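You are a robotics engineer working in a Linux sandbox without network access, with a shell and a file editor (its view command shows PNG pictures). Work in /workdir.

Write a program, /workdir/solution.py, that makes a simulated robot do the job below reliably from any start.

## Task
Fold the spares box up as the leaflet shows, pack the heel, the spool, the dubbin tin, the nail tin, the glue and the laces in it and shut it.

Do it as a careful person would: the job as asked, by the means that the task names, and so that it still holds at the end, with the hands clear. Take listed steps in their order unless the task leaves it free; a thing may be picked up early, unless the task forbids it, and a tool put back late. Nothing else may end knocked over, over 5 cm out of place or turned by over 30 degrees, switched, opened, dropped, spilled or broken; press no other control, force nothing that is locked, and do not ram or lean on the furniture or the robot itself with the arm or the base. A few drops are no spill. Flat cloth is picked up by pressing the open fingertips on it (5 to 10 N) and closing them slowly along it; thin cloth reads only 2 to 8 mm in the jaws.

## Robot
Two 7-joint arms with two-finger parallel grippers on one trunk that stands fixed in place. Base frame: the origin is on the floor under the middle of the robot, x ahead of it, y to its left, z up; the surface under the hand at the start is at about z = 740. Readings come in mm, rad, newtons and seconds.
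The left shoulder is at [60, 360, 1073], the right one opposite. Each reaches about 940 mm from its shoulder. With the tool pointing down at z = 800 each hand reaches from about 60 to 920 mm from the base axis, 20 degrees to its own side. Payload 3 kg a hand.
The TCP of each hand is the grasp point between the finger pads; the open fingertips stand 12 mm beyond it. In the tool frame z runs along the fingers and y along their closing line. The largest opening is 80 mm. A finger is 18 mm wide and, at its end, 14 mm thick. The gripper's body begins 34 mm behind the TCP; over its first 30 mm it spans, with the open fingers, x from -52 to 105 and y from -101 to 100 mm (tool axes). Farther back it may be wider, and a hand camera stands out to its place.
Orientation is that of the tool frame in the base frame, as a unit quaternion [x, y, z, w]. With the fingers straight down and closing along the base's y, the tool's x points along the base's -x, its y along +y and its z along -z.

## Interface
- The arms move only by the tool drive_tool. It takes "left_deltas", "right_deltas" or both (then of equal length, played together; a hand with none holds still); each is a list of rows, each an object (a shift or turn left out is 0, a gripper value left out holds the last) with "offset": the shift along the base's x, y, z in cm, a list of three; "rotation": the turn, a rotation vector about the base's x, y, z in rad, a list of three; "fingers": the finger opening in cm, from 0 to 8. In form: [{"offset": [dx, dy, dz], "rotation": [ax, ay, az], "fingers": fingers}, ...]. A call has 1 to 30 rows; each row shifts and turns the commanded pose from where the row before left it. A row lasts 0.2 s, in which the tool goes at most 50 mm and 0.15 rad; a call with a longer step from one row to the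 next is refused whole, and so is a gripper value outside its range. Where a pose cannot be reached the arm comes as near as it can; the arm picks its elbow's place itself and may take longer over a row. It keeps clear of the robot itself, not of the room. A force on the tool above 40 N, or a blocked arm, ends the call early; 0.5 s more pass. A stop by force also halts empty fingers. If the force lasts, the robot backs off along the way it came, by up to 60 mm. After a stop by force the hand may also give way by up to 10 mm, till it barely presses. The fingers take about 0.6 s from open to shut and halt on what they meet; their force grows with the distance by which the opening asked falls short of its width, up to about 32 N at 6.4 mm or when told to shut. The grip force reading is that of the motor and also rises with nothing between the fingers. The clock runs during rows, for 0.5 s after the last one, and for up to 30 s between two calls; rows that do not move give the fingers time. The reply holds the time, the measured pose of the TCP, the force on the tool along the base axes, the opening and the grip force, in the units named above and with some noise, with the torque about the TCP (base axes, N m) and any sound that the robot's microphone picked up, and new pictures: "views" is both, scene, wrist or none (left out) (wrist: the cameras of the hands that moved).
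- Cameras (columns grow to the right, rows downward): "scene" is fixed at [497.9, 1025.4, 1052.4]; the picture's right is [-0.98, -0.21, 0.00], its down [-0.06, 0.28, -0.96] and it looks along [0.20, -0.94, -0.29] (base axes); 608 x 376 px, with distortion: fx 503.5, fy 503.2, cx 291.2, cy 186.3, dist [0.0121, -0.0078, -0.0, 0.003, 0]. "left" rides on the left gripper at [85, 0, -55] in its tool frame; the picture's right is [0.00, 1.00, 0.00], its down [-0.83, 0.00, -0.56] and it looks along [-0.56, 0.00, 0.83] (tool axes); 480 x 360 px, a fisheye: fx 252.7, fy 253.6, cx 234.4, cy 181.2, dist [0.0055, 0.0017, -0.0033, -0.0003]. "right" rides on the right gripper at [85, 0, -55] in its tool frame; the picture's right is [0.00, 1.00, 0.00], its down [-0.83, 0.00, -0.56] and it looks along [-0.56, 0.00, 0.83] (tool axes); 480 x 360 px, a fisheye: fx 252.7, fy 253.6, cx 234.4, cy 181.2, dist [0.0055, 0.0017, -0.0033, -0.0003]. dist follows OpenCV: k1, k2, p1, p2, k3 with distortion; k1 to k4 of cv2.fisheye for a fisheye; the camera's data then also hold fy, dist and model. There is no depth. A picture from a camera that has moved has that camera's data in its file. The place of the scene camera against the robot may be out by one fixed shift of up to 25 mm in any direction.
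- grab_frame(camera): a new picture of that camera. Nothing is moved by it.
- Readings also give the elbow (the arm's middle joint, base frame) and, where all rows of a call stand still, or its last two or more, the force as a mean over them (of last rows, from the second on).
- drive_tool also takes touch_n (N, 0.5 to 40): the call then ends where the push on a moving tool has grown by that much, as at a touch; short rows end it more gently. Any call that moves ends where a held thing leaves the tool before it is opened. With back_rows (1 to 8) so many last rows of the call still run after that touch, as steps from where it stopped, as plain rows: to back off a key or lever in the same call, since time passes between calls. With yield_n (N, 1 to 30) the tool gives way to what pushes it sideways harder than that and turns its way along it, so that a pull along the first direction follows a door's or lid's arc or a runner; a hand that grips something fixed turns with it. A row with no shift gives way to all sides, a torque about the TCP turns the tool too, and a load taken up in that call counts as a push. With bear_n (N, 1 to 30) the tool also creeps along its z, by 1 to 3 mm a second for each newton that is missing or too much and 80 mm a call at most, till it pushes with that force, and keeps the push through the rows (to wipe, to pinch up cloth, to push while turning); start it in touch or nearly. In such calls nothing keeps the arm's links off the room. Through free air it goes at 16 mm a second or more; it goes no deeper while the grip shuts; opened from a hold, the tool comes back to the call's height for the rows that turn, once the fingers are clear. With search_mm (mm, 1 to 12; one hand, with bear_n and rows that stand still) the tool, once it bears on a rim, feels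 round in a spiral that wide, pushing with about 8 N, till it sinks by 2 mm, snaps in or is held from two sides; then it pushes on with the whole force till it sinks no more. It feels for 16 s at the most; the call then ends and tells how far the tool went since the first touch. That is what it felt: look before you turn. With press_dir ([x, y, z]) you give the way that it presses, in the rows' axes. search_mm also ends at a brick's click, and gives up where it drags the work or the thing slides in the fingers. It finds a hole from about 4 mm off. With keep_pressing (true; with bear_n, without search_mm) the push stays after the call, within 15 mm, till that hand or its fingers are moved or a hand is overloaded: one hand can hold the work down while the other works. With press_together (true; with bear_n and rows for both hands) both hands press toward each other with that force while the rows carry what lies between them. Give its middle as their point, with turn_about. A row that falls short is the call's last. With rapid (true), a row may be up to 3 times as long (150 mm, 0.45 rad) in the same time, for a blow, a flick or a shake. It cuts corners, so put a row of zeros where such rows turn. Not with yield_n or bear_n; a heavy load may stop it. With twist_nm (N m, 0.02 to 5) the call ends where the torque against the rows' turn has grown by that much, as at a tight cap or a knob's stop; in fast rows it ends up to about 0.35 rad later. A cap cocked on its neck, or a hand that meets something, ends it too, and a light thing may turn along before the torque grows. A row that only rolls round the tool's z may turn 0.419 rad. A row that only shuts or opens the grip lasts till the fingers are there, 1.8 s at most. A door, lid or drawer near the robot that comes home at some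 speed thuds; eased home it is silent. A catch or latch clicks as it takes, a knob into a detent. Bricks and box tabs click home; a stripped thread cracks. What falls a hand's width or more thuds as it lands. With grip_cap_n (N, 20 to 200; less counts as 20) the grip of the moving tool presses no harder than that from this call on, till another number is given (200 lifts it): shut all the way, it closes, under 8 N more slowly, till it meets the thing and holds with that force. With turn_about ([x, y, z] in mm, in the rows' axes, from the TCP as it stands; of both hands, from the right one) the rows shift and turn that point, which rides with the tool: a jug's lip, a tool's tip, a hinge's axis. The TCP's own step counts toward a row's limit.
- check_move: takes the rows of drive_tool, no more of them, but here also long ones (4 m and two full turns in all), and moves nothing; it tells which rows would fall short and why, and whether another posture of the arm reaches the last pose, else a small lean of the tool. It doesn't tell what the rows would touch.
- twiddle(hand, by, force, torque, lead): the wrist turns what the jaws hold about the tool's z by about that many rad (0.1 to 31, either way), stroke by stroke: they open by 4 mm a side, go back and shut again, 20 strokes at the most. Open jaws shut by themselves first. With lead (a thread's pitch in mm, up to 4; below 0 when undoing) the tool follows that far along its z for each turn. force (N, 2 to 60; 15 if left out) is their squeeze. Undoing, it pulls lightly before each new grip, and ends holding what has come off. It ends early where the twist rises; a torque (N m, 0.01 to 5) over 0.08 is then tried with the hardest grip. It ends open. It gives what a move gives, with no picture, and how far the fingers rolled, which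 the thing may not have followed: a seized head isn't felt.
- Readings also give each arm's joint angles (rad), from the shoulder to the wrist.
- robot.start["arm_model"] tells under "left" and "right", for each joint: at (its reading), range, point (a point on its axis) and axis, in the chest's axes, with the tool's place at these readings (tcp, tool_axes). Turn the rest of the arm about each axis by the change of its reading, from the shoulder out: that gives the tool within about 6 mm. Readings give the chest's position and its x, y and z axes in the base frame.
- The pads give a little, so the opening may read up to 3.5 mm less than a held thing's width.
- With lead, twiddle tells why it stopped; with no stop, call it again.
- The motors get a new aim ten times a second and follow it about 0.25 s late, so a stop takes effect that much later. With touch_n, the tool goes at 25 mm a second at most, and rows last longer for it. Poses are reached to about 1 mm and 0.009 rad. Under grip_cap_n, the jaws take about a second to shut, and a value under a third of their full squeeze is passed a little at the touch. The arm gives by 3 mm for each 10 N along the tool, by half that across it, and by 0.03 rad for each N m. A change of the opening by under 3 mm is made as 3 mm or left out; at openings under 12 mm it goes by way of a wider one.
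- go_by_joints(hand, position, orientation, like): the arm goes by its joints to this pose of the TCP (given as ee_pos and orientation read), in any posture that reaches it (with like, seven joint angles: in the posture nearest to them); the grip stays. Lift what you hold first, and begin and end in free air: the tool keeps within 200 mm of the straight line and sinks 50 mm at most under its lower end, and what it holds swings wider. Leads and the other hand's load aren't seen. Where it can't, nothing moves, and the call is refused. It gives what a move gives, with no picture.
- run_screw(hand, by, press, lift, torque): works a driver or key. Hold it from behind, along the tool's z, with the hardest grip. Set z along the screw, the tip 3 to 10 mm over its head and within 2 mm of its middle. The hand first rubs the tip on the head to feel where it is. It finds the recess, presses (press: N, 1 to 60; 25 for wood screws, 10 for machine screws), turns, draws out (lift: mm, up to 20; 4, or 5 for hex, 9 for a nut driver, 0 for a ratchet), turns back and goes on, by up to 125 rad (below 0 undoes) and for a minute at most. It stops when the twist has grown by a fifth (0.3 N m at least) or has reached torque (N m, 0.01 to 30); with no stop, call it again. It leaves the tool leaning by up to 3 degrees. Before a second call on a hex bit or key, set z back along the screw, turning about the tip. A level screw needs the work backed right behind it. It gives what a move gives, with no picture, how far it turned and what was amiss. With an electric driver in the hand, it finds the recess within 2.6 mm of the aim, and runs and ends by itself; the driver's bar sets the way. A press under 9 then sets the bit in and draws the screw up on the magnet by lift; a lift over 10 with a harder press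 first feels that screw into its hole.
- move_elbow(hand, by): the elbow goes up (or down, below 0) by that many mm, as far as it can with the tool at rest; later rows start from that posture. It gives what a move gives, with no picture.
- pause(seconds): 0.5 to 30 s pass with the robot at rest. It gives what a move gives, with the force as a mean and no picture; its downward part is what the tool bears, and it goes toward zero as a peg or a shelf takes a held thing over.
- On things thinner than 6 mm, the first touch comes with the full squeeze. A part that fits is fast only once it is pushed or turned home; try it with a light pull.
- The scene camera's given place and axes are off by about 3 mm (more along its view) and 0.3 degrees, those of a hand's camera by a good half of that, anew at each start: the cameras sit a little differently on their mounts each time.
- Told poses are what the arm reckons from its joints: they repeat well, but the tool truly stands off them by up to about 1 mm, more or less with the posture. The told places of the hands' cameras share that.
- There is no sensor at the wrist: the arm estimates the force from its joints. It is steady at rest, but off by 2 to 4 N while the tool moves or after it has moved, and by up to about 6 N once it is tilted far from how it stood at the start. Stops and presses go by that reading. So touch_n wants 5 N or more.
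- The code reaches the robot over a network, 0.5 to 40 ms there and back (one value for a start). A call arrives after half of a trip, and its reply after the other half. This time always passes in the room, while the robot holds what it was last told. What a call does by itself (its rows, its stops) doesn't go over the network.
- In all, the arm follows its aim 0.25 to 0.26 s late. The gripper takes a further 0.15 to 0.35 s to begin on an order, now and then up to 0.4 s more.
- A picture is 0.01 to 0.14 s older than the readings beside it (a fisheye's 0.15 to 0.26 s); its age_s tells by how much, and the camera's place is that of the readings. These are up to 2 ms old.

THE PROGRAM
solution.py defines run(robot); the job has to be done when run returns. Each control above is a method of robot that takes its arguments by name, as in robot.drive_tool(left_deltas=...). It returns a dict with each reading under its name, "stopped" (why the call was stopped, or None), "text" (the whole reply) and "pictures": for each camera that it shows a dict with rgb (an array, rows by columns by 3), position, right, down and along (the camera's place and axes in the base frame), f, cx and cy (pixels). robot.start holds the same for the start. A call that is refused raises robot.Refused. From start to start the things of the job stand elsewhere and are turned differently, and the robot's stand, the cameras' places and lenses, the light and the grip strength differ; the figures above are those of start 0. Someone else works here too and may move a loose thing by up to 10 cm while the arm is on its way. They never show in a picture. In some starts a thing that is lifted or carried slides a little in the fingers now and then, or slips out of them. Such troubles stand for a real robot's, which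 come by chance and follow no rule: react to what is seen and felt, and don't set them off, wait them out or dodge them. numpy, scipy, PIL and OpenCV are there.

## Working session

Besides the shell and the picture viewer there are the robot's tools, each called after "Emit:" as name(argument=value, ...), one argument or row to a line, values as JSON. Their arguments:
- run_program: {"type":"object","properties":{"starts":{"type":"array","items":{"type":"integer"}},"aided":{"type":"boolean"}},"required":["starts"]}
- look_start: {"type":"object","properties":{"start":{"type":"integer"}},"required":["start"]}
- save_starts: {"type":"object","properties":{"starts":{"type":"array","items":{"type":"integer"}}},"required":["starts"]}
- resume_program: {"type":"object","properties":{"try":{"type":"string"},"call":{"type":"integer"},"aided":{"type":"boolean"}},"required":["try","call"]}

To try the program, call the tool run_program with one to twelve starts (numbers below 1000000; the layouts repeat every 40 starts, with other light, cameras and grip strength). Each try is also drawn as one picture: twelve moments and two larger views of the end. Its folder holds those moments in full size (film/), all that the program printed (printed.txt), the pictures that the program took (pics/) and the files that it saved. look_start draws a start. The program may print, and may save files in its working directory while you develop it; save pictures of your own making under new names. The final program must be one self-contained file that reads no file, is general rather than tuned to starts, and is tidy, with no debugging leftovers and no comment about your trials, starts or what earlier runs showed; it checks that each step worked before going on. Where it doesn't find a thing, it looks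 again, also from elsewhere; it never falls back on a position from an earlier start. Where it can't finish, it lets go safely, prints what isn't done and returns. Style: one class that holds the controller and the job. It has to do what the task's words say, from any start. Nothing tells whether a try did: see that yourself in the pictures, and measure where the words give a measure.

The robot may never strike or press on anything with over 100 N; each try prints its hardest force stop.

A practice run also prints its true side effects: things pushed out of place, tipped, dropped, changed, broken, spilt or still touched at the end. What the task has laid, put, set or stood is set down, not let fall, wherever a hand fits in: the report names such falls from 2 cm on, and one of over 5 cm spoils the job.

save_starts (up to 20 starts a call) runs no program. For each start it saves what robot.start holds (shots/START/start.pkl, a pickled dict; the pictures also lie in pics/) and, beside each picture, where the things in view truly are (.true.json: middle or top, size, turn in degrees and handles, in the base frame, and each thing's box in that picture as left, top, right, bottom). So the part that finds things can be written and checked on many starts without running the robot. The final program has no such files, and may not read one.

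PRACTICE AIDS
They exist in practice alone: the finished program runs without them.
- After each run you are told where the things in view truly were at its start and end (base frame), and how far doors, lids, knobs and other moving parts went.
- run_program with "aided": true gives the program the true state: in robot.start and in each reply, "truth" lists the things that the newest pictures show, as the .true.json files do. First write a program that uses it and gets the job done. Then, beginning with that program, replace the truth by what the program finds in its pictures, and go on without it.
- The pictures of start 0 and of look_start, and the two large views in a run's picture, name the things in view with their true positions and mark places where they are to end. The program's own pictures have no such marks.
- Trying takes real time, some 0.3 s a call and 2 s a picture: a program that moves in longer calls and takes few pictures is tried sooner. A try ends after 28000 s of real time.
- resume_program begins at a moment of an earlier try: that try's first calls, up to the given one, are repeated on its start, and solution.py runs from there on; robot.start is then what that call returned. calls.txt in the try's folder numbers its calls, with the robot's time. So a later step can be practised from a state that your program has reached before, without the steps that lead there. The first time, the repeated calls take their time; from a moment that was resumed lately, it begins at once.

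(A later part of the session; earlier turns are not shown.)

```bash
cd /workdir && sed -n 900,1381p solution.py
```

```text
    def parking_place(self, name, heading, axes, keep_off):
        """A free patch toward the table's end for the held spare, with finger room for it and its neighbours: its place and turn."""
        obstacles, needed = self.obstacles(name), []
        for other in set(self.places) - {name}:
            for _, _, _, (place, other_axes), width in self.grasps(other)[:1]:
                needed += [place + tip @ other_axes.T for tip in fingertips(width)]
        ground = np.minimum.reduce([obstacles[0][0], gaps_to(needed) + 3, distance_from(self.clutter), keep_off - 9])
        free = (ground > 15) & (MAP[..., 1] < -100) & (np.linalg.norm(MAP - UNDER_SHOULDER, axis=2) < REACH - 5)
        spots = MAP[::2, ::2][free[::2, ::2]]
        grips, width = spots + grip_height(name) * Z, 2 * half_size(name)[1]
        options = []
        for spin in np.arange(0, 181, 30) - heading if len(spots) else ():
            yaw, tool = (heading if is_round(name) else self.places[name][1]) + spin, turn(Z, spin) @ axes
            room = np.minimum.reduce([sample(ground, cell_of(spots[:, None] + footprint(name, 0, yaw))).min(axis=1),
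                                      hand_room(obstacles, grips, tool, self.opening(RIGHT) - 4),
                                      hand_room(obstacles, grips, posture(yaw), width), hand_range(grips, tool)])
            cost = (0.5 * spots[:, 1] + 0.15 * np.linalg.norm(spots - self.places[name][0], axis=1) + 0.05 * abs(spin + heading - 90)
                    + 2 * np.maximum(10 - room, 0) + 100 * np.maximum(4 - room, 0))
            options += [(cost.min(), room[cost.argmin()], spots[cost.argmin()], spin)]
        _, room, spot, spin = min(options, key=lambda option: option[0], default=(0, -np.inf, 0, 0))
        if room < 0:
            raise RuntimeError(f'there is no room to put the {name} aside')
        return spot, spin

    def park(self, name, heading, keep_off):
        """Takes the held spare out in front of the box and sets it down out of the way, tipped over if it stood on edge."""
        (u, v, z), axes = self.pose(RIGHT)
        tipped = axes @ turn(V, 45 * (name in self.upended))
        spot, spin = self.parking_place(name, heading, self.axes @ tipped, keep_off)
        there = self.to_box((spot, axes))[0] + z * Z, turn(Z, spin) @ tipped
        over, out = z + OVER_WALL * self.in_tray(u, v), min(v, BEFORE_TRAY)
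        self.carry((vec(u, v, over), axes), (vec(u, out, over), axes), (vec(u, out, z), axes), there)
        self.set_down(shifted(there, -30 * Z), self.places[name][1] + spin)

    def in_tray(self, u, v):
        return self.shape['inner wall'] > 70 and abs(u) < 113 and abs(v) < 88

    def persist(self, action, tries=6):
        """Runs an action again, after drawing the hands back and looking at the box, as long as it is cut short."""
        for remaining in reversed(range(tries)):
            try:
                return action()
            except RuntimeError:
                if not remaining:
                    raise
                self.withdraw()
                self.locate({})

    def clear_work_area(self, goals):
        """Moves the spares that lie on the blank or in its way aside."""
        keep_off = self.work_area(*goals)

        def in_the_way(name):
            return sample(keep_off, cell_of(footprint(name, *self.places[name]))[None]).min() < 7

        def move_aside(name):
            self.park(name, self.pick(name)[0], keep_off)
            self.sight(name)
            if in_the_way(name):
                raise RuntimeError(f'the {name} is still in the way')

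        for name in SPARES:
            if name not in self.places:
                self.sight(name)
        for name in sorted(filter(in_the_way, SPARES), key=lambda each: self.places[each][0][1]):
            self.persist(lambda: move_aside(name))

    def pack(self, name):
        """Carries a spare low over the table, over the wall and down to its place in the box."""
        slot = SPARES[name][2]
        heading, suits = self.pick(name)
        if not suits:
            self.park(name, heading, gaps_to([self.outline((400, 350), (400, -110))]))
            heading, suits = self.pick(name)
        if not suits:
            raise RuntimeError(f"the {name} can't be held so that it fits its place")
        (u, v, low), axes = self.pose(RIGHT)
        goal = vec(*slot, grip_height(name) + CARD), posture(90)
        high, inside, entry = low + OVER_WALL, goal[0][2] + 25, min(slot[1], -23)
        if self.in_tray(u, v):
            way = [(u, v, high), (*slot, high)]
        else:
            way = [(u, min(v, BEFORE_TRAY), low), (slot[0], BEFORE_TRAY, low), (slot[0], BEFORE_TRAY, high),
                   (slot[0], entry, high), (slot[0], entry, inside)]
        self.carry((vec(*way[0]), axes), *((vec(*point), goal[1]) for point in way[1:] + [(*slot, inside)]))
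        self.set_down(goal, self.places[name][1] + 90 - heading)
        self.sight(name)
        place = self.to_box((self.places[name][0], np.eye(3)))[0]
        if np.linalg.norm(place[:2] - slot) > 12 or name in self.upended:
            raise RuntimeError(f'the {name} is not lying in its place')

    # Folding

    def step(self, what, action, done, *outcomes):
        """Does a step and looks at the box, again and again, till done says that the step has worked."""
        for _ in range(5):
            try:
                action()
            except RuntimeError as trouble:
                print(f'While trying to {what}: {trouble}')
                self.withdraw()
            self.locate(*outcomes)
            if done(self.shape):
                return
        raise RuntimeError(f"couldn't {what}")

    def hold_down(self, hand, spot):
        """Pins the bottom to the table with shut fingertips, the hand leaning to its own side."""
        self.travel({hand: at(vec(*spot, 12), posture(-90 * SIDE[hand], 20, V * SIDE[hand]))}, jaws=0)
        self.shift(hand, -25 * Z, pace=2, touch_n=5)
        self.press(hand, 18)

    def slide(self, grips, goal):
        """Takes the box to goal and squares it up, the hands holding it in the poses given."""
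        if np.linalg.norm(self.origin[:2] - goal) > 5 or abs(self.shape['yaw']) > 2:
            stations = [(self.origin + (vec(*goal, TABLE) - self.origin) * share, turn(Z, self.shape['yaw'] * (1 - share)))
                        for share in np.linspace(0, 1, 9)[1:]]
            self.drive({hand: [self.to_box((origin + axes @ place, axes @ tool)) for origin, axes in stations]
                        for hand, (place, tool) in grips.items()}, pace=8, swing=0.03, rest=1)
            self.origin, self.axes = stations[-1]
            self.shape.update(x=goal[0], y=goal[1], yaw=0.0)

    def clamp_ears(self, name):
        """Squeezes one side's ears between a pad of each hand. Gives the hands' poses as a function of the ears' angles."""
        su = 1 if name == 'far' else -1
        begin = {LEFT: self.shape[f'{name} back ear'], RIGHT: self.shape[f'{name} front ear']}
        lift = dict.fromkeys(SIDE, 0)

        def on_ear(hand, angle, squeeze):
            out = V * SIDE[hand]
            point = arc(vec(su * 144, 0, 1.5) + out * 83.3, out, max(angle, begin[hand] * (begin[hand] > 5)), EAR - squeeze)
            return pad(point + lift[hand] * Z, out, 50)

        def ways(angles, squeeze):
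            return {hand: [on_ear(hand, angle, squeeze) for angle in angles] for hand in SIDE}

        self.travel({hand: shifted(on_ear(hand, 0, -4.5), 6 * Z) for hand in SIDE}, jaws=50)
        for hand in SIDE:
            beside = on_ear(hand, 0, -4.5)
            on_table = self.move(hand, shifted(beside, -4 * Z), pace=2, touch_n=5)
            lift[hand] = max((self.pose(hand)[0] - beside[0])[2], -0.6) + 0.1 if on_table else -2.0
        self.drive(ways([0], -4.5), pace=8, rest=2)
        idle, squeeze = self.force(LEFT) - self.force(RIGHT), 3.0
        while squeeze < 14:
            self.drive(ways([0], squeeze), pace=2.5, rest=2)
            missing = 18 - (self.force(LEFT) - self.force(RIGHT) - idle) @ V / 2
            if missing < 1.5:
                return lambda angles: ways(angles, squeeze)
            squeeze += min(missing / 2.5, 3)
        raise RuntimeError('the pads found no edge to bite on')

    def unclamp(self):
        self.drive({hand: [shifted(self.pose(hand), V * side * 28)] for hand, side in SIDE.items()}, pace=8)

    def slide_blank(self, goal):
        """Takes the flat blank to goal, clamped by a pair of ears that both arms reach with ease."""
        def strain(su):
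            pads = [(hand, vec(144 * su, 168 * side, 0)) for hand, side in SIDE.items()]
            return max(abs(np.linalg.norm((place - SHOULDER[hand])[:2]) - 550)
                       for hand, point in pads for place in (self.origin + self.axes @ point, vec(*goal, 0) + point))

        lifted = max(self.shape['near front ear'], self.shape['near back ear']) > 5
        ways = self.clamp_ears('far' if lifted or strain(1) < strain(-1) else 'near')([4])
        self.drive(ways, pace=2.5)
        self.slide({hand: way[0] for hand, way in ways.items()}, goal)
        self.unclamp()

    def peel_ears(self, name, goal):
        """With the blank at goal, clamps one side's ears and lifts their ends by friction."""
        def placed(shape):
            return np.hypot(shape['x'] - goal[0], shape['y'] - goal[1]) < 10 and abs(shape['yaw']) < 4

        if not placed(self.shape):
            self.step('slide the blank', lambda: self.slide_blank(goal), placed, {})
        ways = self.clamp_ears(name)
        self.drive(ways([4]), pace=2.5)
        self.drive(ways(np.linspace(5, 38, 26)), rest=3)
        self.unclamp()

    def fold_ears(self, hand):
        """Wedges the fingers under the ears on the hand's side and folds them far over, so that they spring back upright."""
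        sv, holder = SIDE[hand], LEFT if hand == RIGHT else RIGHT
        out = V * sv
        self.hold_down(holder, (0, -42 * sv))
        for su, name in ((-1, 'near'), (1, 'far')):
            if self.shape[f"{name} {'back' if sv > 0 else 'front'} ear"] > 75:
                continue

            def ways(angles):
                return [wedge(vec(su * 133, 83.3 * sv, 1.5), out, EAR - np.interp(angle, (14, 45), (1, 0)), -90 * sv, angle, 12,
                              np.interp(angle, (12, 30, 70), (4, 9, 18))) for angle in angles]

            self.travel({hand: shifted(ways([12])[0], out * 8)}, height=110, jaws=0)
            self.move(hand, *ways((12, 20, 30, 40, 50, 60, 70, 78)), pace=6)
            self.move(hand, *ways(np.linspace(89, 165, 8)), pace=10, rest=20 if sv > 0 else 2)
            self.move(hand, *ways(np.linspace(148, 80, 5)), pace=14)
            self.shift(hand, out * 20 + 60 * Z)
        self.travel({hand: at(vec(0, 240 * sv, 150), posture(-45 * sv))})

    def raise_side(self, su):
        """Starts a side by pushing on its ear's edge, then wedges it upright."""
        hand, out = LEFT if su > 0 else RIGHT, U * su
        self.hold_down(*((RIGHT, (-20, 0)) if su > 0 else (LEFT, (25, 35))))

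        def on_ear(angle, gap=0):
            edge = arc(vec(su * 111.5, su * 81, 1.5), out, angle, 50.5 + gap, -np.interp(angle, (0, 60), (25, 35)))
            return at(edge + out * FINGER, posture(0, 12, V * su))

        def under(angle):
            return wedge(vec(su * 111.5, su * 45, 1.5), out, 52.7, 0, angle,
                         np.interp(angle, (40, 90), (18, 10)), np.interp(angle, (18, 60), (8, 12)))

        self.travel({hand: on_ear(0, 10)}, height=120, jaws=0)
        self.move(hand, *map(on_ear, np.linspace(0, 60, 11)), pace=6, rest=2)
        self.move(hand, on_ear(40, 10), on_ear(20, 25), pace=12)
        self.move(hand, shifted(under(18), out * 12 + 25 * Z), shifted(under(18), out * 8))
        self.move(hand, *map(under, (18, 25, 30, 40, 50, 60, 70, 78, 85, 92, 96)), pace=6, rest=10)
        self.shift(hand, out * 50, pace=12)
        self.travel({hand: at(vec(su * 100, su * 240, 150), posture(-45 * su))})

    def raise_front(self):
        """Tilts the blank by an ear to get the fingers under the front's end, and pushes the front wall upright."""
        crease, grip = vec(0, -86.5, 1.5), arc(vec(111.5, 81, 1.5), U, self.shape['far side'], 32, -38)

        def tilted(angle):
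            corner, axes = vec(-108, -197, 0), turn(vec(-0.1, 1, 0), -angle)
            return corner + axes @ (grip - corner), axes @ posture(0)

        self.pinch(LEFT, tilted(0))
        self.slide(self.pinches, self.work_place())
        self.move(LEFT, *map(tilted, (7, 14, 21)), pace=8)
        self.travel({RIGHT: flank(vec(0, -208, 34), -V, -90, 50)}, jaws=0)
        self.shift(RIGHT, -14 * Z, pace=4, touch_n=6)
        self.shift(RIGHT, 26 * V, pace=8)
        self.move(LEFT, *map(tilted, (14, 7, 2)), pace=6)
        self.let_go(LEFT)
        self.hold_down(LEFT, (25, 35))
        self.move(RIGHT, *(wedge(crease, -V, 109, -90, *point) for point in ((16, 50, 14), (22, 45, 17), (30, 38, 22))), pace=5)
        self.move(RIGHT, *(flank(arc(crease, -V, angle, radius), -V, -90, lean) for angle, radius, lean in
                           ((35, 80, 35), (50, 75, 35), (70, 73, 28), (85, 73, 20), (96, 73, 15))), pace=8, rest=16)
        self.shift(RIGHT, -75 * V + 10 * Z, pace=12)
        self.shift(RIGHT, -30 * V + 60 * Z)

    def close_sides(self):
        """Drags both sides upright by an ear each, and leaves the left hand's body bearing on the back ears."""
        def on_back_ear(angle, up):
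            axes = turn(U, -8) @ posture(-90, np.clip(92 - angle, 0, 22), U)
            return at(arc(vec(110.5, 86, 1.5), U, angle, 50.5, -38.5) + up * Z, axes, vec(-3, 72, -34))

        def on_front_ear(angle, up):
            return at(arc(vec(-110.5, -84, 1.5), -U, angle, 50.5, -38.5) + up * Z, posture(90, 20, -U), vec(0, 3, 12))

        self.travel({LEFT: on_back_ear(45, 5)}, height=120, jaws=0)
        self.travel({RIGHT: on_front_ear(45, 5)}, height=120, jaws=0)
        for angles in ((45, 50, 55, 60), (65, 70, 75), (80, 86, 92)):
            self.drive({LEFT: [on_back_ear(angle, np.interp(angle, (45, 50, 80, 92), (2, -2, -3.5, -2.5))) for angle in angles],
                        RIGHT: [on_front_ear(angle, np.interp(angle, (45, 50, 70, 92), (2, -1.5, -2, 1))) for angle in angles]},
                       pace=4, swing=0.04, rest=2)
        self.press(LEFT, 20)
        self.shift(RIGHT, -10 * U + 25 * Z, pace=10)
        self.move(RIGHT, (vec(-83, -120, 105), self.pose(RIGHT)[1]), (vec(-60, -205, 125), posture(60)))

    def roll_front(self):
        """Rolls the inner wall over the front ears, with one finger on it and the other behind the front wall."""
        def inner_finger(v, z, opening, lean):
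            return *at(vec(0, v, z), posture(0, lean, -V), TIP + V * opening / 2), opening

        if self.shape['inner wall'] < 25:
            way = [(-190, 66, 50, 12), (-135, 72, 50, 12), (-105, 84, 50, 12), (-80, 88, 52, 12), (-54, 80, 56, 12), (-37, 62, 56, 10)]
        else:
            way = [(-135, 71, 56, 33), (-70, 71, 56, 33), (-43, 65, 56, 27)]
        self.travel({RIGHT: inner_finger(*way[0])[:2]}, height=125, jaws=way[0][2], grip_cap_n=200)
        self.move(RIGHT, *(inner_finger(*point) for point in way[1:] + [(-36, 47, 54, 5)]), pace=6)
        self.shape.update(SPRUNG)
        closing = np.vstack([np.linspace((-38.5, 42.5, 51, 3), (-44, 34, 45, 0), 3),
                             np.linspace((-47, 32, 42, -1), (-59, 27, 28.5, -3), 5)])
        self.move(RIGHT, *(inner_finger(*point) for point in closing), pace=3, rest=2)

    def squeeze_front(self):
        """Squeezes the inner wall to the front wall, rocking the jaws till its tabs are over their slots."""
        def outer_finger(opening, lean):
            height = max(self.to_box(self.measured(RIGHT))[0][2] - 18, 22)
            return *at(vec(0, -88.5, height), posture(0, lean, -V), TIP - V * opening / 2), opening

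        for opening, lean in ((25, -3), (22, -2), (19, 0), (16, 2), (12, 4)):
            self.move(RIGHT, outer_finger(opening, lean), pace=1.5, swing=0.02, rest=1)
        self.stay(RIGHT, 2, jaws=0)
        for _ in range(4):
            closed = self.opening(RIGHT) < 10.5
            for lean in (8, -6, 0):
                self.move(RIGHT, outer_finger(self.opening(RIGHT) - 1, lean)[:2], pace=1.5, swing=0.03, rest=2)
            if closed or self.clicks:
                break
        self.shift(RIGHT, -10 * Z, pace=1.5, touch_n=20)
        self.stay(RIGHT, 3, jaws=22)

    def lock_front(self):
        """Closes the sides, rolls the front over their ears and works its tabs home, with jaws and palm, till both click."""
        self.close_sides()
        self.clicks = 0
        for _ in range(3):
            with suppress(RuntimeError):
                self.roll_front()
                for push in (26, 28, 30, 30):
                    self.squeeze_front()
                    self.move(RIGHT, (vec(0, -83, 28), posture(0)), pace=3)
                    self.shift(RIGHT, -20 * Z, pace=1.5, touch_n=push)
                    if self.clicks >= 2:
                        break
            self.back_off(RIGHT)
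            self.move(RIGHT, at(vec(0, -200, 150), posture(0)))
            if self.clicks >= 2:
                return
            self.press(LEFT, 20)

    def drag_tray(self, yaw, goal):
        """Takes the tray by its front wall and slides it to goal."""
        self.pinch(RIGHT, (vec(0, -83, 40), posture(yaw)))
        self.slide(self.pinches, goal)

    def loosen_lid(self, x):
        """Draws the tray to the middle, tips it to get under the lid, and creases the back wall so that the lid floats."""
        def tipped(angle):
            edge, axes = vec(0, -88, 0), turn(U, angle)
            return edge + axes @ (vec(0, -83, 40) - edge), axes @ posture(0)

        def under(share):
            return wedge(arc(arc(BACK_CREASE, V, 37 * share, WALL), V, 64 * share, LID), V, TUCK, -90, 70 * share, 35, 22)

        self.drag_tray(0, (x, 0))
        self.move(RIGHT, tipped(7), tipped(14), swing=0.03, rest=2)
        self.travel({LEFT: shifted(under(0.15), 35 * V)}, height=120, jaws=0)
        self.move(LEFT, under(0.15), pace=10)
        self.move(RIGHT, tipped(7), tipped(0), swing=0.03, rest=2)
        self.move(LEFT, *map(under, np.linspace(0.23, 1, 10)), pace=10, rest=17)
        self.move(LEFT, *map(under, np.linspace(0.88, 0.3, 6)), pace=15)
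        self.shift(LEFT, 70 * V - 10 * Z, pace=15)
        self.let_go(RIGHT)

    def fold_tuck(self, x, hand, crease, out, yaw, most, spot, holder_axes):
        """Puts the fingers under a wing or the flap of the floating lid, pins the lid and folds that tuck over to most."""
        holder = LEFT if hand == RIGHT else RIGHT

        def ways(angles):
            return [wedge(crease, out, TUCK, yaw, angle, np.interp(angle, (40, 100), (25, 15)),
                          np.interp(angle, (25, 70, 95, 150), (12, 12, 9, 12))) for angle in angles]

        if np.linalg.norm(self.origin[:2] - (x, 0)) > 18:
            self.drag_tray(0, (x, 0))
            self.let_go(RIGHT)
        under = flank(crease + out * (TUCK - 11) + 17 * sin(25) * Z, out, yaw, 25)
        self.travel({hand: shifted(under, out * 22 + 3 * Z)}, height=120, jaws=0)
        self.move(hand, under, pace=8)
        self.travel({holder: at(vec(*spot, 45), holder_axes)}, height=110, jaws=0)
        self.move(holder, at(vec(*spot, 6), holder_axes), pace=5)
        self.press(holder, 21)
        self.move(hand, *ways((30, 35, 40, 50, 60, 70, 78)), pace=5)
        self.move(hand, *ways(np.linspace(78, most, 8)[1:]), pace=9, rest=22)
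        self.move(hand, *ways(np.linspace(most, 70, 6)[1:]), pace=14)
        self.shift(hand, out * 15 + 70 * Z)
        self.release(holder)
        self.shift(holder, 70 * Z)

    def raise_back(self):
        """Slides the tray well onto the table and stands the back wall up, the right hand holding the tray."""
        self.drag_tray(180, (max(self.origin[0], self.table_edge + 135), 0))
        self.travel({LEFT: shifted(under_lid(11, 0, 35, 20), 45 * V)}, height=230, jaws=0)
        self.move(LEFT, *(under_lid(*point) for point in
                          ((11, 0, 35, 20), (20, 5, 35, 20), (30, 10, 35, 20), (40, 13, 35, 20), (50, 15, 35, 22), (60, 17, 32, 22),
                           (70, 18, 28, 22), (80, 19, 25, 22), (90, 20, 22, 22))), pace=10, rest=15)
        self.move(LEFT, under_lid(70, 12, 28, 22), under_lid(50, 5, 35, 22), pace=15)
        self.shift(LEFT, 50 * V, pace=15)
        self.let_go(RIGHT)

    def lower_lid(self):
        """The left hand brings the lid down and goes astride it, while the right holds the box."""
        on_rim = at(vec(0, -80, 72), posture(90, 58, -V))
        self.travel({RIGHT: shifted(on_rim, -50 * V)}, jaws=60)
        self.move(RIGHT, on_rim, pace=15)
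        self.shift(RIGHT, -20 * Z, pace=3, touch_n=5)
        self.press(RIGHT, 18)
        if self.shape['lid'] < 30:
            way = [(11, 0, 40, 12), (30, 2, 40, 12), (45, 5, 40, 14), (60, 8, 35, 20),
                   (75, 10, 30, 24), (90, 18, 30, 24), (90, 30, 30, 24), (90, 42, 30, 24)]
            way = way[max(sum(point[0] + point[1] < self.shape['back wall'] + self.shape['lid'] for point in way) - 1, 0):]
            turning, opening = (46, 137), [on_lid(40, 120, 0, 33, 40), on_lid(38, 110, 0, 33, 80)]
        else:
            # A lid that has been down before is pushed by its hinge, or it folds first and its wings jam on the back ears.
            way = [(back, 52, 30, 150) for back in (40, 60, 75, 90)]
            turning, opening = (38, 50), []
        self.travel({LEFT: shifted(under_lid(*way[0]), 45 * V)}, height=270, jaws=0)
        self.move(LEFT, *(under_lid(*point) for point in way), pace=12)
        self.move(LEFT, *(on_lid(*turning, yaw, 30) for yaw in (-90, -60, -30, 0)), *opening,
                  on_lid(35, 60, 0, 33, 80), astride(32, 8), astride(28, 6), astride(28), pace=8, rest=2)
        self.release(RIGHT, 10 * Z)
        self.move(RIGHT, on_rim, shifted(on_rim, -45 * V))

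    def tuck_flap(self, gape, most):
        """Pushes the flap in by most while the lid sinks from that gape. Tells whether it went down behind the front wall."""
        start = on_flap(gape, 25)
        self.move(RIGHT, (vec(0, -135, start[0][2]), start[1]), start)
        way = ((gape, 40), (gape, 55), (gape, 70), (gape, 85), (min(gape, 24), 100), (min(gape, 20), most),
               (16, most), (14, most - 2, 23), (11, 107, 16))
        self.drive({LEFT: [astride(point[0]) for point in way], RIGHT: [on_flap(*point) for point in way]}, pace=3, rest=1)
        self.shift(RIGHT, -40 * V + 10 * Z, pace=10)
        return not self.move(LEFT, astride(7), astride(3), pace=3, touch_n=12)

    def shut(self):
        """Brings the lid down and tucks the springy flap in, which keeps it shut."""
        self.lower_lid()
        for gape, most in ((28, 118), (17, 124), (17, 130)):
            self.move(LEFT, astride(gape), pace=3)
            if self.tuck_flap(gape, most):
                self.move(LEFT, astride(-1), astride(-4), pace=3, rest=10)
                break
        self.shift(LEFT, 8 * V + 5 * Z, pace=3)
        self.shift(LEFT, 10 * V + 20 * Z, pace=4)
        self.shift(LEFT, 100 * V + 140 * Z)

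    # The job

    def work_place(self):
        """Where the box is folded: both arms reach all its panels there, clear of the leaflet."""
        return min(np.clip(self.table_edge + 160, 526, 560), self.leaflet[:, 0].min() - 240), 110.0

    def fold_box(self):
        x, y = self.work_place()
        backed = max(x, self.table_edge + 152)
        goals = (backed, y - 1.5 * max(backed - 606, 0)), (x, y)
        self.clear_work_area(goals)
        self.locate({})
        for name, goal in zip(('near', 'far'), goals):
            ears = [f'{name} front ear', f'{name} back ear']
            self.step(f'lift the {name} ears', lambda: self.peel_ears(name, goal),
                      lambda shape: min(shape[ear] for ear in ears) > 9, dict.fromkeys(ears, 14))
        for hand, end in ((RIGHT, 'front'), (LEFT, 'back')):
            ears = [f'near {end} ear', f'far {end} ear']
            self.step(f'fold the {end} ears', lambda: self.fold_ears(hand),
                      lambda shape: min(shape[ear] for ear in ears) > 75, dict.fromkeys(ears, 90), {ears[0]: 90})
        for su, name in ((1, 'far side'), (-1, 'near side')):
            self.step(f'raise the {name}', lambda: self.raise_side(su), lambda shape: shape[name] > 44, {name: 53})
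        self.step('raise the front wall', self.raise_front, lambda shape: shape['front wall'] > 35, {'front wall': 48, 'wall top': 2})
        self.step('lock the front wall', self.lock_front,
                  lambda shape: min(shape[name] for name in ('front wall', 'near side', 'far side')) > 75, TRAY, SPRUNG)
        self.shape.update(TRAY)
        self.settled.update(TRAY)
        far = min(max(x, self.table_edge + 112), self.leaflet[:, 0].min() - 265)
        near = min(np.clip(far, 505, 560), self.leaflet[:, 0].min() - 195)
        self.step('loosen the lid', lambda: self.loosen_lid(near),
                  lambda shape: shape['back wall'] + shape['lid'] > 8, {'back wall': 15, 'lid': 0})
        for name, rests, tuck in (('near wing', 95, (near, RIGHT, vec(-107, 250, 1.5), -U, 0, 172, (58, 215), posture(0, 20, U))),
                                  ('far wing', 95, (far, LEFT, vec(107, 245, 1.5), U, 0, 172, (-56, 192), posture(-90, 25, -V))),
                                  ('flap', 60, (far, LEFT, vec(0, 303, 1.5), V, -90, 105, (0, 200), posture(90, 25, -V)))):
            self.step(f'fold the {name}', lambda: self.fold_tuck(*tuck),
                      lambda shape: shape[name] > rests - 10, {name: rests, 'lid': 0})
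            self.settled.add(name)
        self.step('raise the back wall', self.raise_back, lambda shape: shape['back wall'] > 28, {'back wall': 43, 'lid': 6})

    def shut_box(self):
        self.locate({})
        outcomes = [{'back wall': back, 'lid': lid, 'flap': flap}
                    for back, lid, flap in ((88, 93, 86), (87, 78, 90), (80, 58, 62), (55, 50, 60))]
        self.step('shut the lid', self.shut,
                  lambda shape: shape['back wall'] > 80 and shape['back wall'] + shape['lid'] > 174, *outcomes)

    def run(self):
        stages = [('find the things', self.survey), ('fold the box', self.fold_box)]
        stages += [(f'pack the {name}', lambda name=name: self.persist(lambda: self.pack(name))) for name in SPARES]
        stages += [('shut the box', self.shut_box)]
        for index, (_, stage) in enumerate(stages):
            try:
                stage()
            except (RuntimeError, ValueError, cv2.error, self.robot.Refused) as trouble:
                print(f"Stopped: {trouble}. Not done: {', '.join(what for what, _ in stages[index:])}.")
                self.withdraw()
                return
        print('The box is folded, packed and shut.')


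def run(robot):
    BoxPacker(robot).run()
```

```bash
cd /workdir && ls runs/087_start238/pics | grep png | tr '\n' ' '; echo; sed -n 150,330p runs/087_start238/calls.txt | cut -c1-200
```

```text
000_left.png 000_right.png 000_scene.png 002_left.png 003_right.png 006_left.png 007_right.png 009_right.png 024_right.png 026_right.png 040_right.png 042_right.png 057_right.png 059_left.png 060_right.png 077_left.png 078_right.png 093_left.png 094_right.png 110_left.png 111_right.png 133_left.png 134_right.png 155_left.png 156_right.png 173_left.png 174_right.png 190_left.png 191_right.png 218_left.png 219_right.png 282_left.png 283_right.png 318_left.png 319_right.png 519_left.png 520_right.png 718_left.png 719_right.png 914_left.png 915_right.png 
150 299.1 s drive_tool
151 300.6 s drive_tool
152 304.0 s drive_tool
153 304.9 s drive_tool
154 308.2 s drive_tool
155 310.3 s go_by_joints
156 310.4 s grab_frame
157 310.4 s grab_frame
158 314.0 s drive_tool
159 315.7 s drive_tool
160 318.0 s drive_tool
161 320.9 s drive_tool
162 327.1 s drive_tool
163 328.4 s drive_tool
164 329.7 s drive_tool
165 333.0 s drive_tool
166 334.7 s drive_tool
167 335.6 s drive_tool
168 339.4 s drive_tool
169 340.8 s drive_tool
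170 342.1 s drive_tool
171 344.0 s drive_tool
172 350.5 s drive_tool
173 351.2 s drive_tool
174 353.2 s drive_tool
175 354.2 s drive_tool
176 355.1 s drive_tool
177 361.7 s drive_tool
178 362.6 s drive_tool
179 364.5 s go_by_joints
180 366.8 s go_by_joints
181 366.8 s grab_frame
182 366.9 s grab_frame
183 369.3 s drive_tool
184 371.7 s drive_tool
185 374.0 s drive_tool
186 376.3 s drive_tool
187 379.0 s drive_tool
188 380.4 s drive_tool
189 381.5 s drive_tool
190 383.2 s drive_tool
191 385.7 s drive_tool
192 392.6 s drive_tool
193 394.5 s drive_tool
194 397.7 s drive_tool
195 399.2 s drive_tool
196 401.1 s drive_tool
197 402.6 s drive_tool
198 403.7 s drive_tool
199 405.4 s drive_tool
200 407.0 s drive_tool
201 408.5 s drive_tool
202 410.0 s drive_tool
203 411.9 s drive_tool
204 413.7 s drive_tool
205 415.4 s drive_tool
206 416.3 s drive_tool
207 417.2 s drive_tool
208 418.5 s drive_tool
209 420.6 s drive_tool
210 425.7 s drive_tool
211 428.8 s drive_tool
212 430.6 s drive_tool
213 432.2 s drive_tool
214 434.0 s drive_tool
215 436.5 s drive_tool
216 438.4 s drive_tool
217 439.9 s drive_tool
218 442.1 s drive_tool
219 444.8 s drive_tool
220 446.5 s drive_tool
221 448.4 s drive_tool
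222 451.5 s drive_tool
223 453.3 s drive_tool
224 455.3 s drive_tool
225 456.8 s drive_tool
226 457.7 s drive_tool
227 458.6 s drive_tool
228 460.0 s drive_tool
229 462.1 s drive_tool
230 467.5 s drive_tool
231 470.6 s drive_tool
232 472.0 s drive_tool
233 474.4 s drive_tool
234 475.9 s drive_tool
235 476.8 s drive_tool
236 477.9 s drive_tool
237 479.3 s drive_tool
238 480.2 s drive_tool
239 484.9 s drive_tool
240 484.9 s grab_frame
241 485.0 s grab_frame
242 488.1 s drive_tool
243 490.3 s drive_tool
244 492.6 s drive_tool
245 494.9 s drive_tool
246 497.6 s drive_tool
247 498.9 s drive_tool
248 500.1 s drive_tool
249 501.8 s drive_tool
250 504.9 s drive_tool
251 509.7 s drive_tool
252 513.1 s drive_tool
253 514.4 s drive_tool
254 516.1 s drive_tool
255 517.6 s drive_tool
256 519.0 s drive_tool
257 521.1 s drive_tool
258 522.4 s drive_tool
259 523.7 s drive_tool
260 525.2 s drive_tool
261 528.0 s drive_tool
262 529.7 s drive_tool
263 531.6 s drive_tool
264 533.2 s drive_tool
265 534.3 s drive_tool
266 537.5 s drive_tool
267 539.3 s drive_tool
268 540.8 s drive_tool
269 541.7 s drive_tool
270 543.4 s drive_tool
271 544.3 s drive_tool
272 549.8 s drive_tool
273 549.8 s grab_frame
274 549.8 s grab_frame
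275 552.6 s drive_tool
276 554.6 s drive_tool
277 556.9 s drive_tool
278 559.2 s drive_tool
279 562.0 s drive_tool
280 563.3 s drive_tool
281 564.4 s drive_tool
282 566.1 s drive_tool
283 569.2 s drive_tool
284 574.1 s drive_tool
285 577.2 s drive_tool
286 579.0 s drive_tool
287 580.1 s drive_tool
288 581.2 s drive_tool
289 582.3 s drive_tool
290 583.4 s drive_tool
291 584.9 s drive_tool
292 586.5 s drive_tool
293 589.2 s drive_tool
294 590.9 s drive_tool
295 593.0 s drive_tool
296 594.6 s drive_tool
297 595.7 s drive_tool
298 599.1 s drive_tool
299 601.8 s drive_tool
300 602.9 s drive_tool
301 604.0 s drive_tool
302 605.1 s drive_tool
303 606.2 s drive_tool
304 607.6 s drive_tool
305 609.1 s drive_tool
306 611.8 s drive_tool
307 613.5 s drive_tool
308 615.5 s drive_tool
309 617.2 s drive_tool
310 618.3 s drive_tool
311 621.9 s drive_tool
312 624.8 s drive_tool
313 625.9 s drive_tool
314 627.5 s drive_tool
315 628.6 s drive_tool
316 629.8 s drive_tool
317 631.1 s drive_tool
318 632.6 s drive_tool
319 635.3 s drive_tool
320 637.0 s drive_tool
321 639.3 s drive_tool
322 640.8 s drive_tool
323 641.7 s drive_tool
324 645.1 s drive_tool
325 649.4 s drive_tool
326 650.5 s drive_tool
327 651.6 s drive_tool
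328 652.7 s drive_tool
329 653.9 s drive_tool
330 655.4 s drive_tool
```

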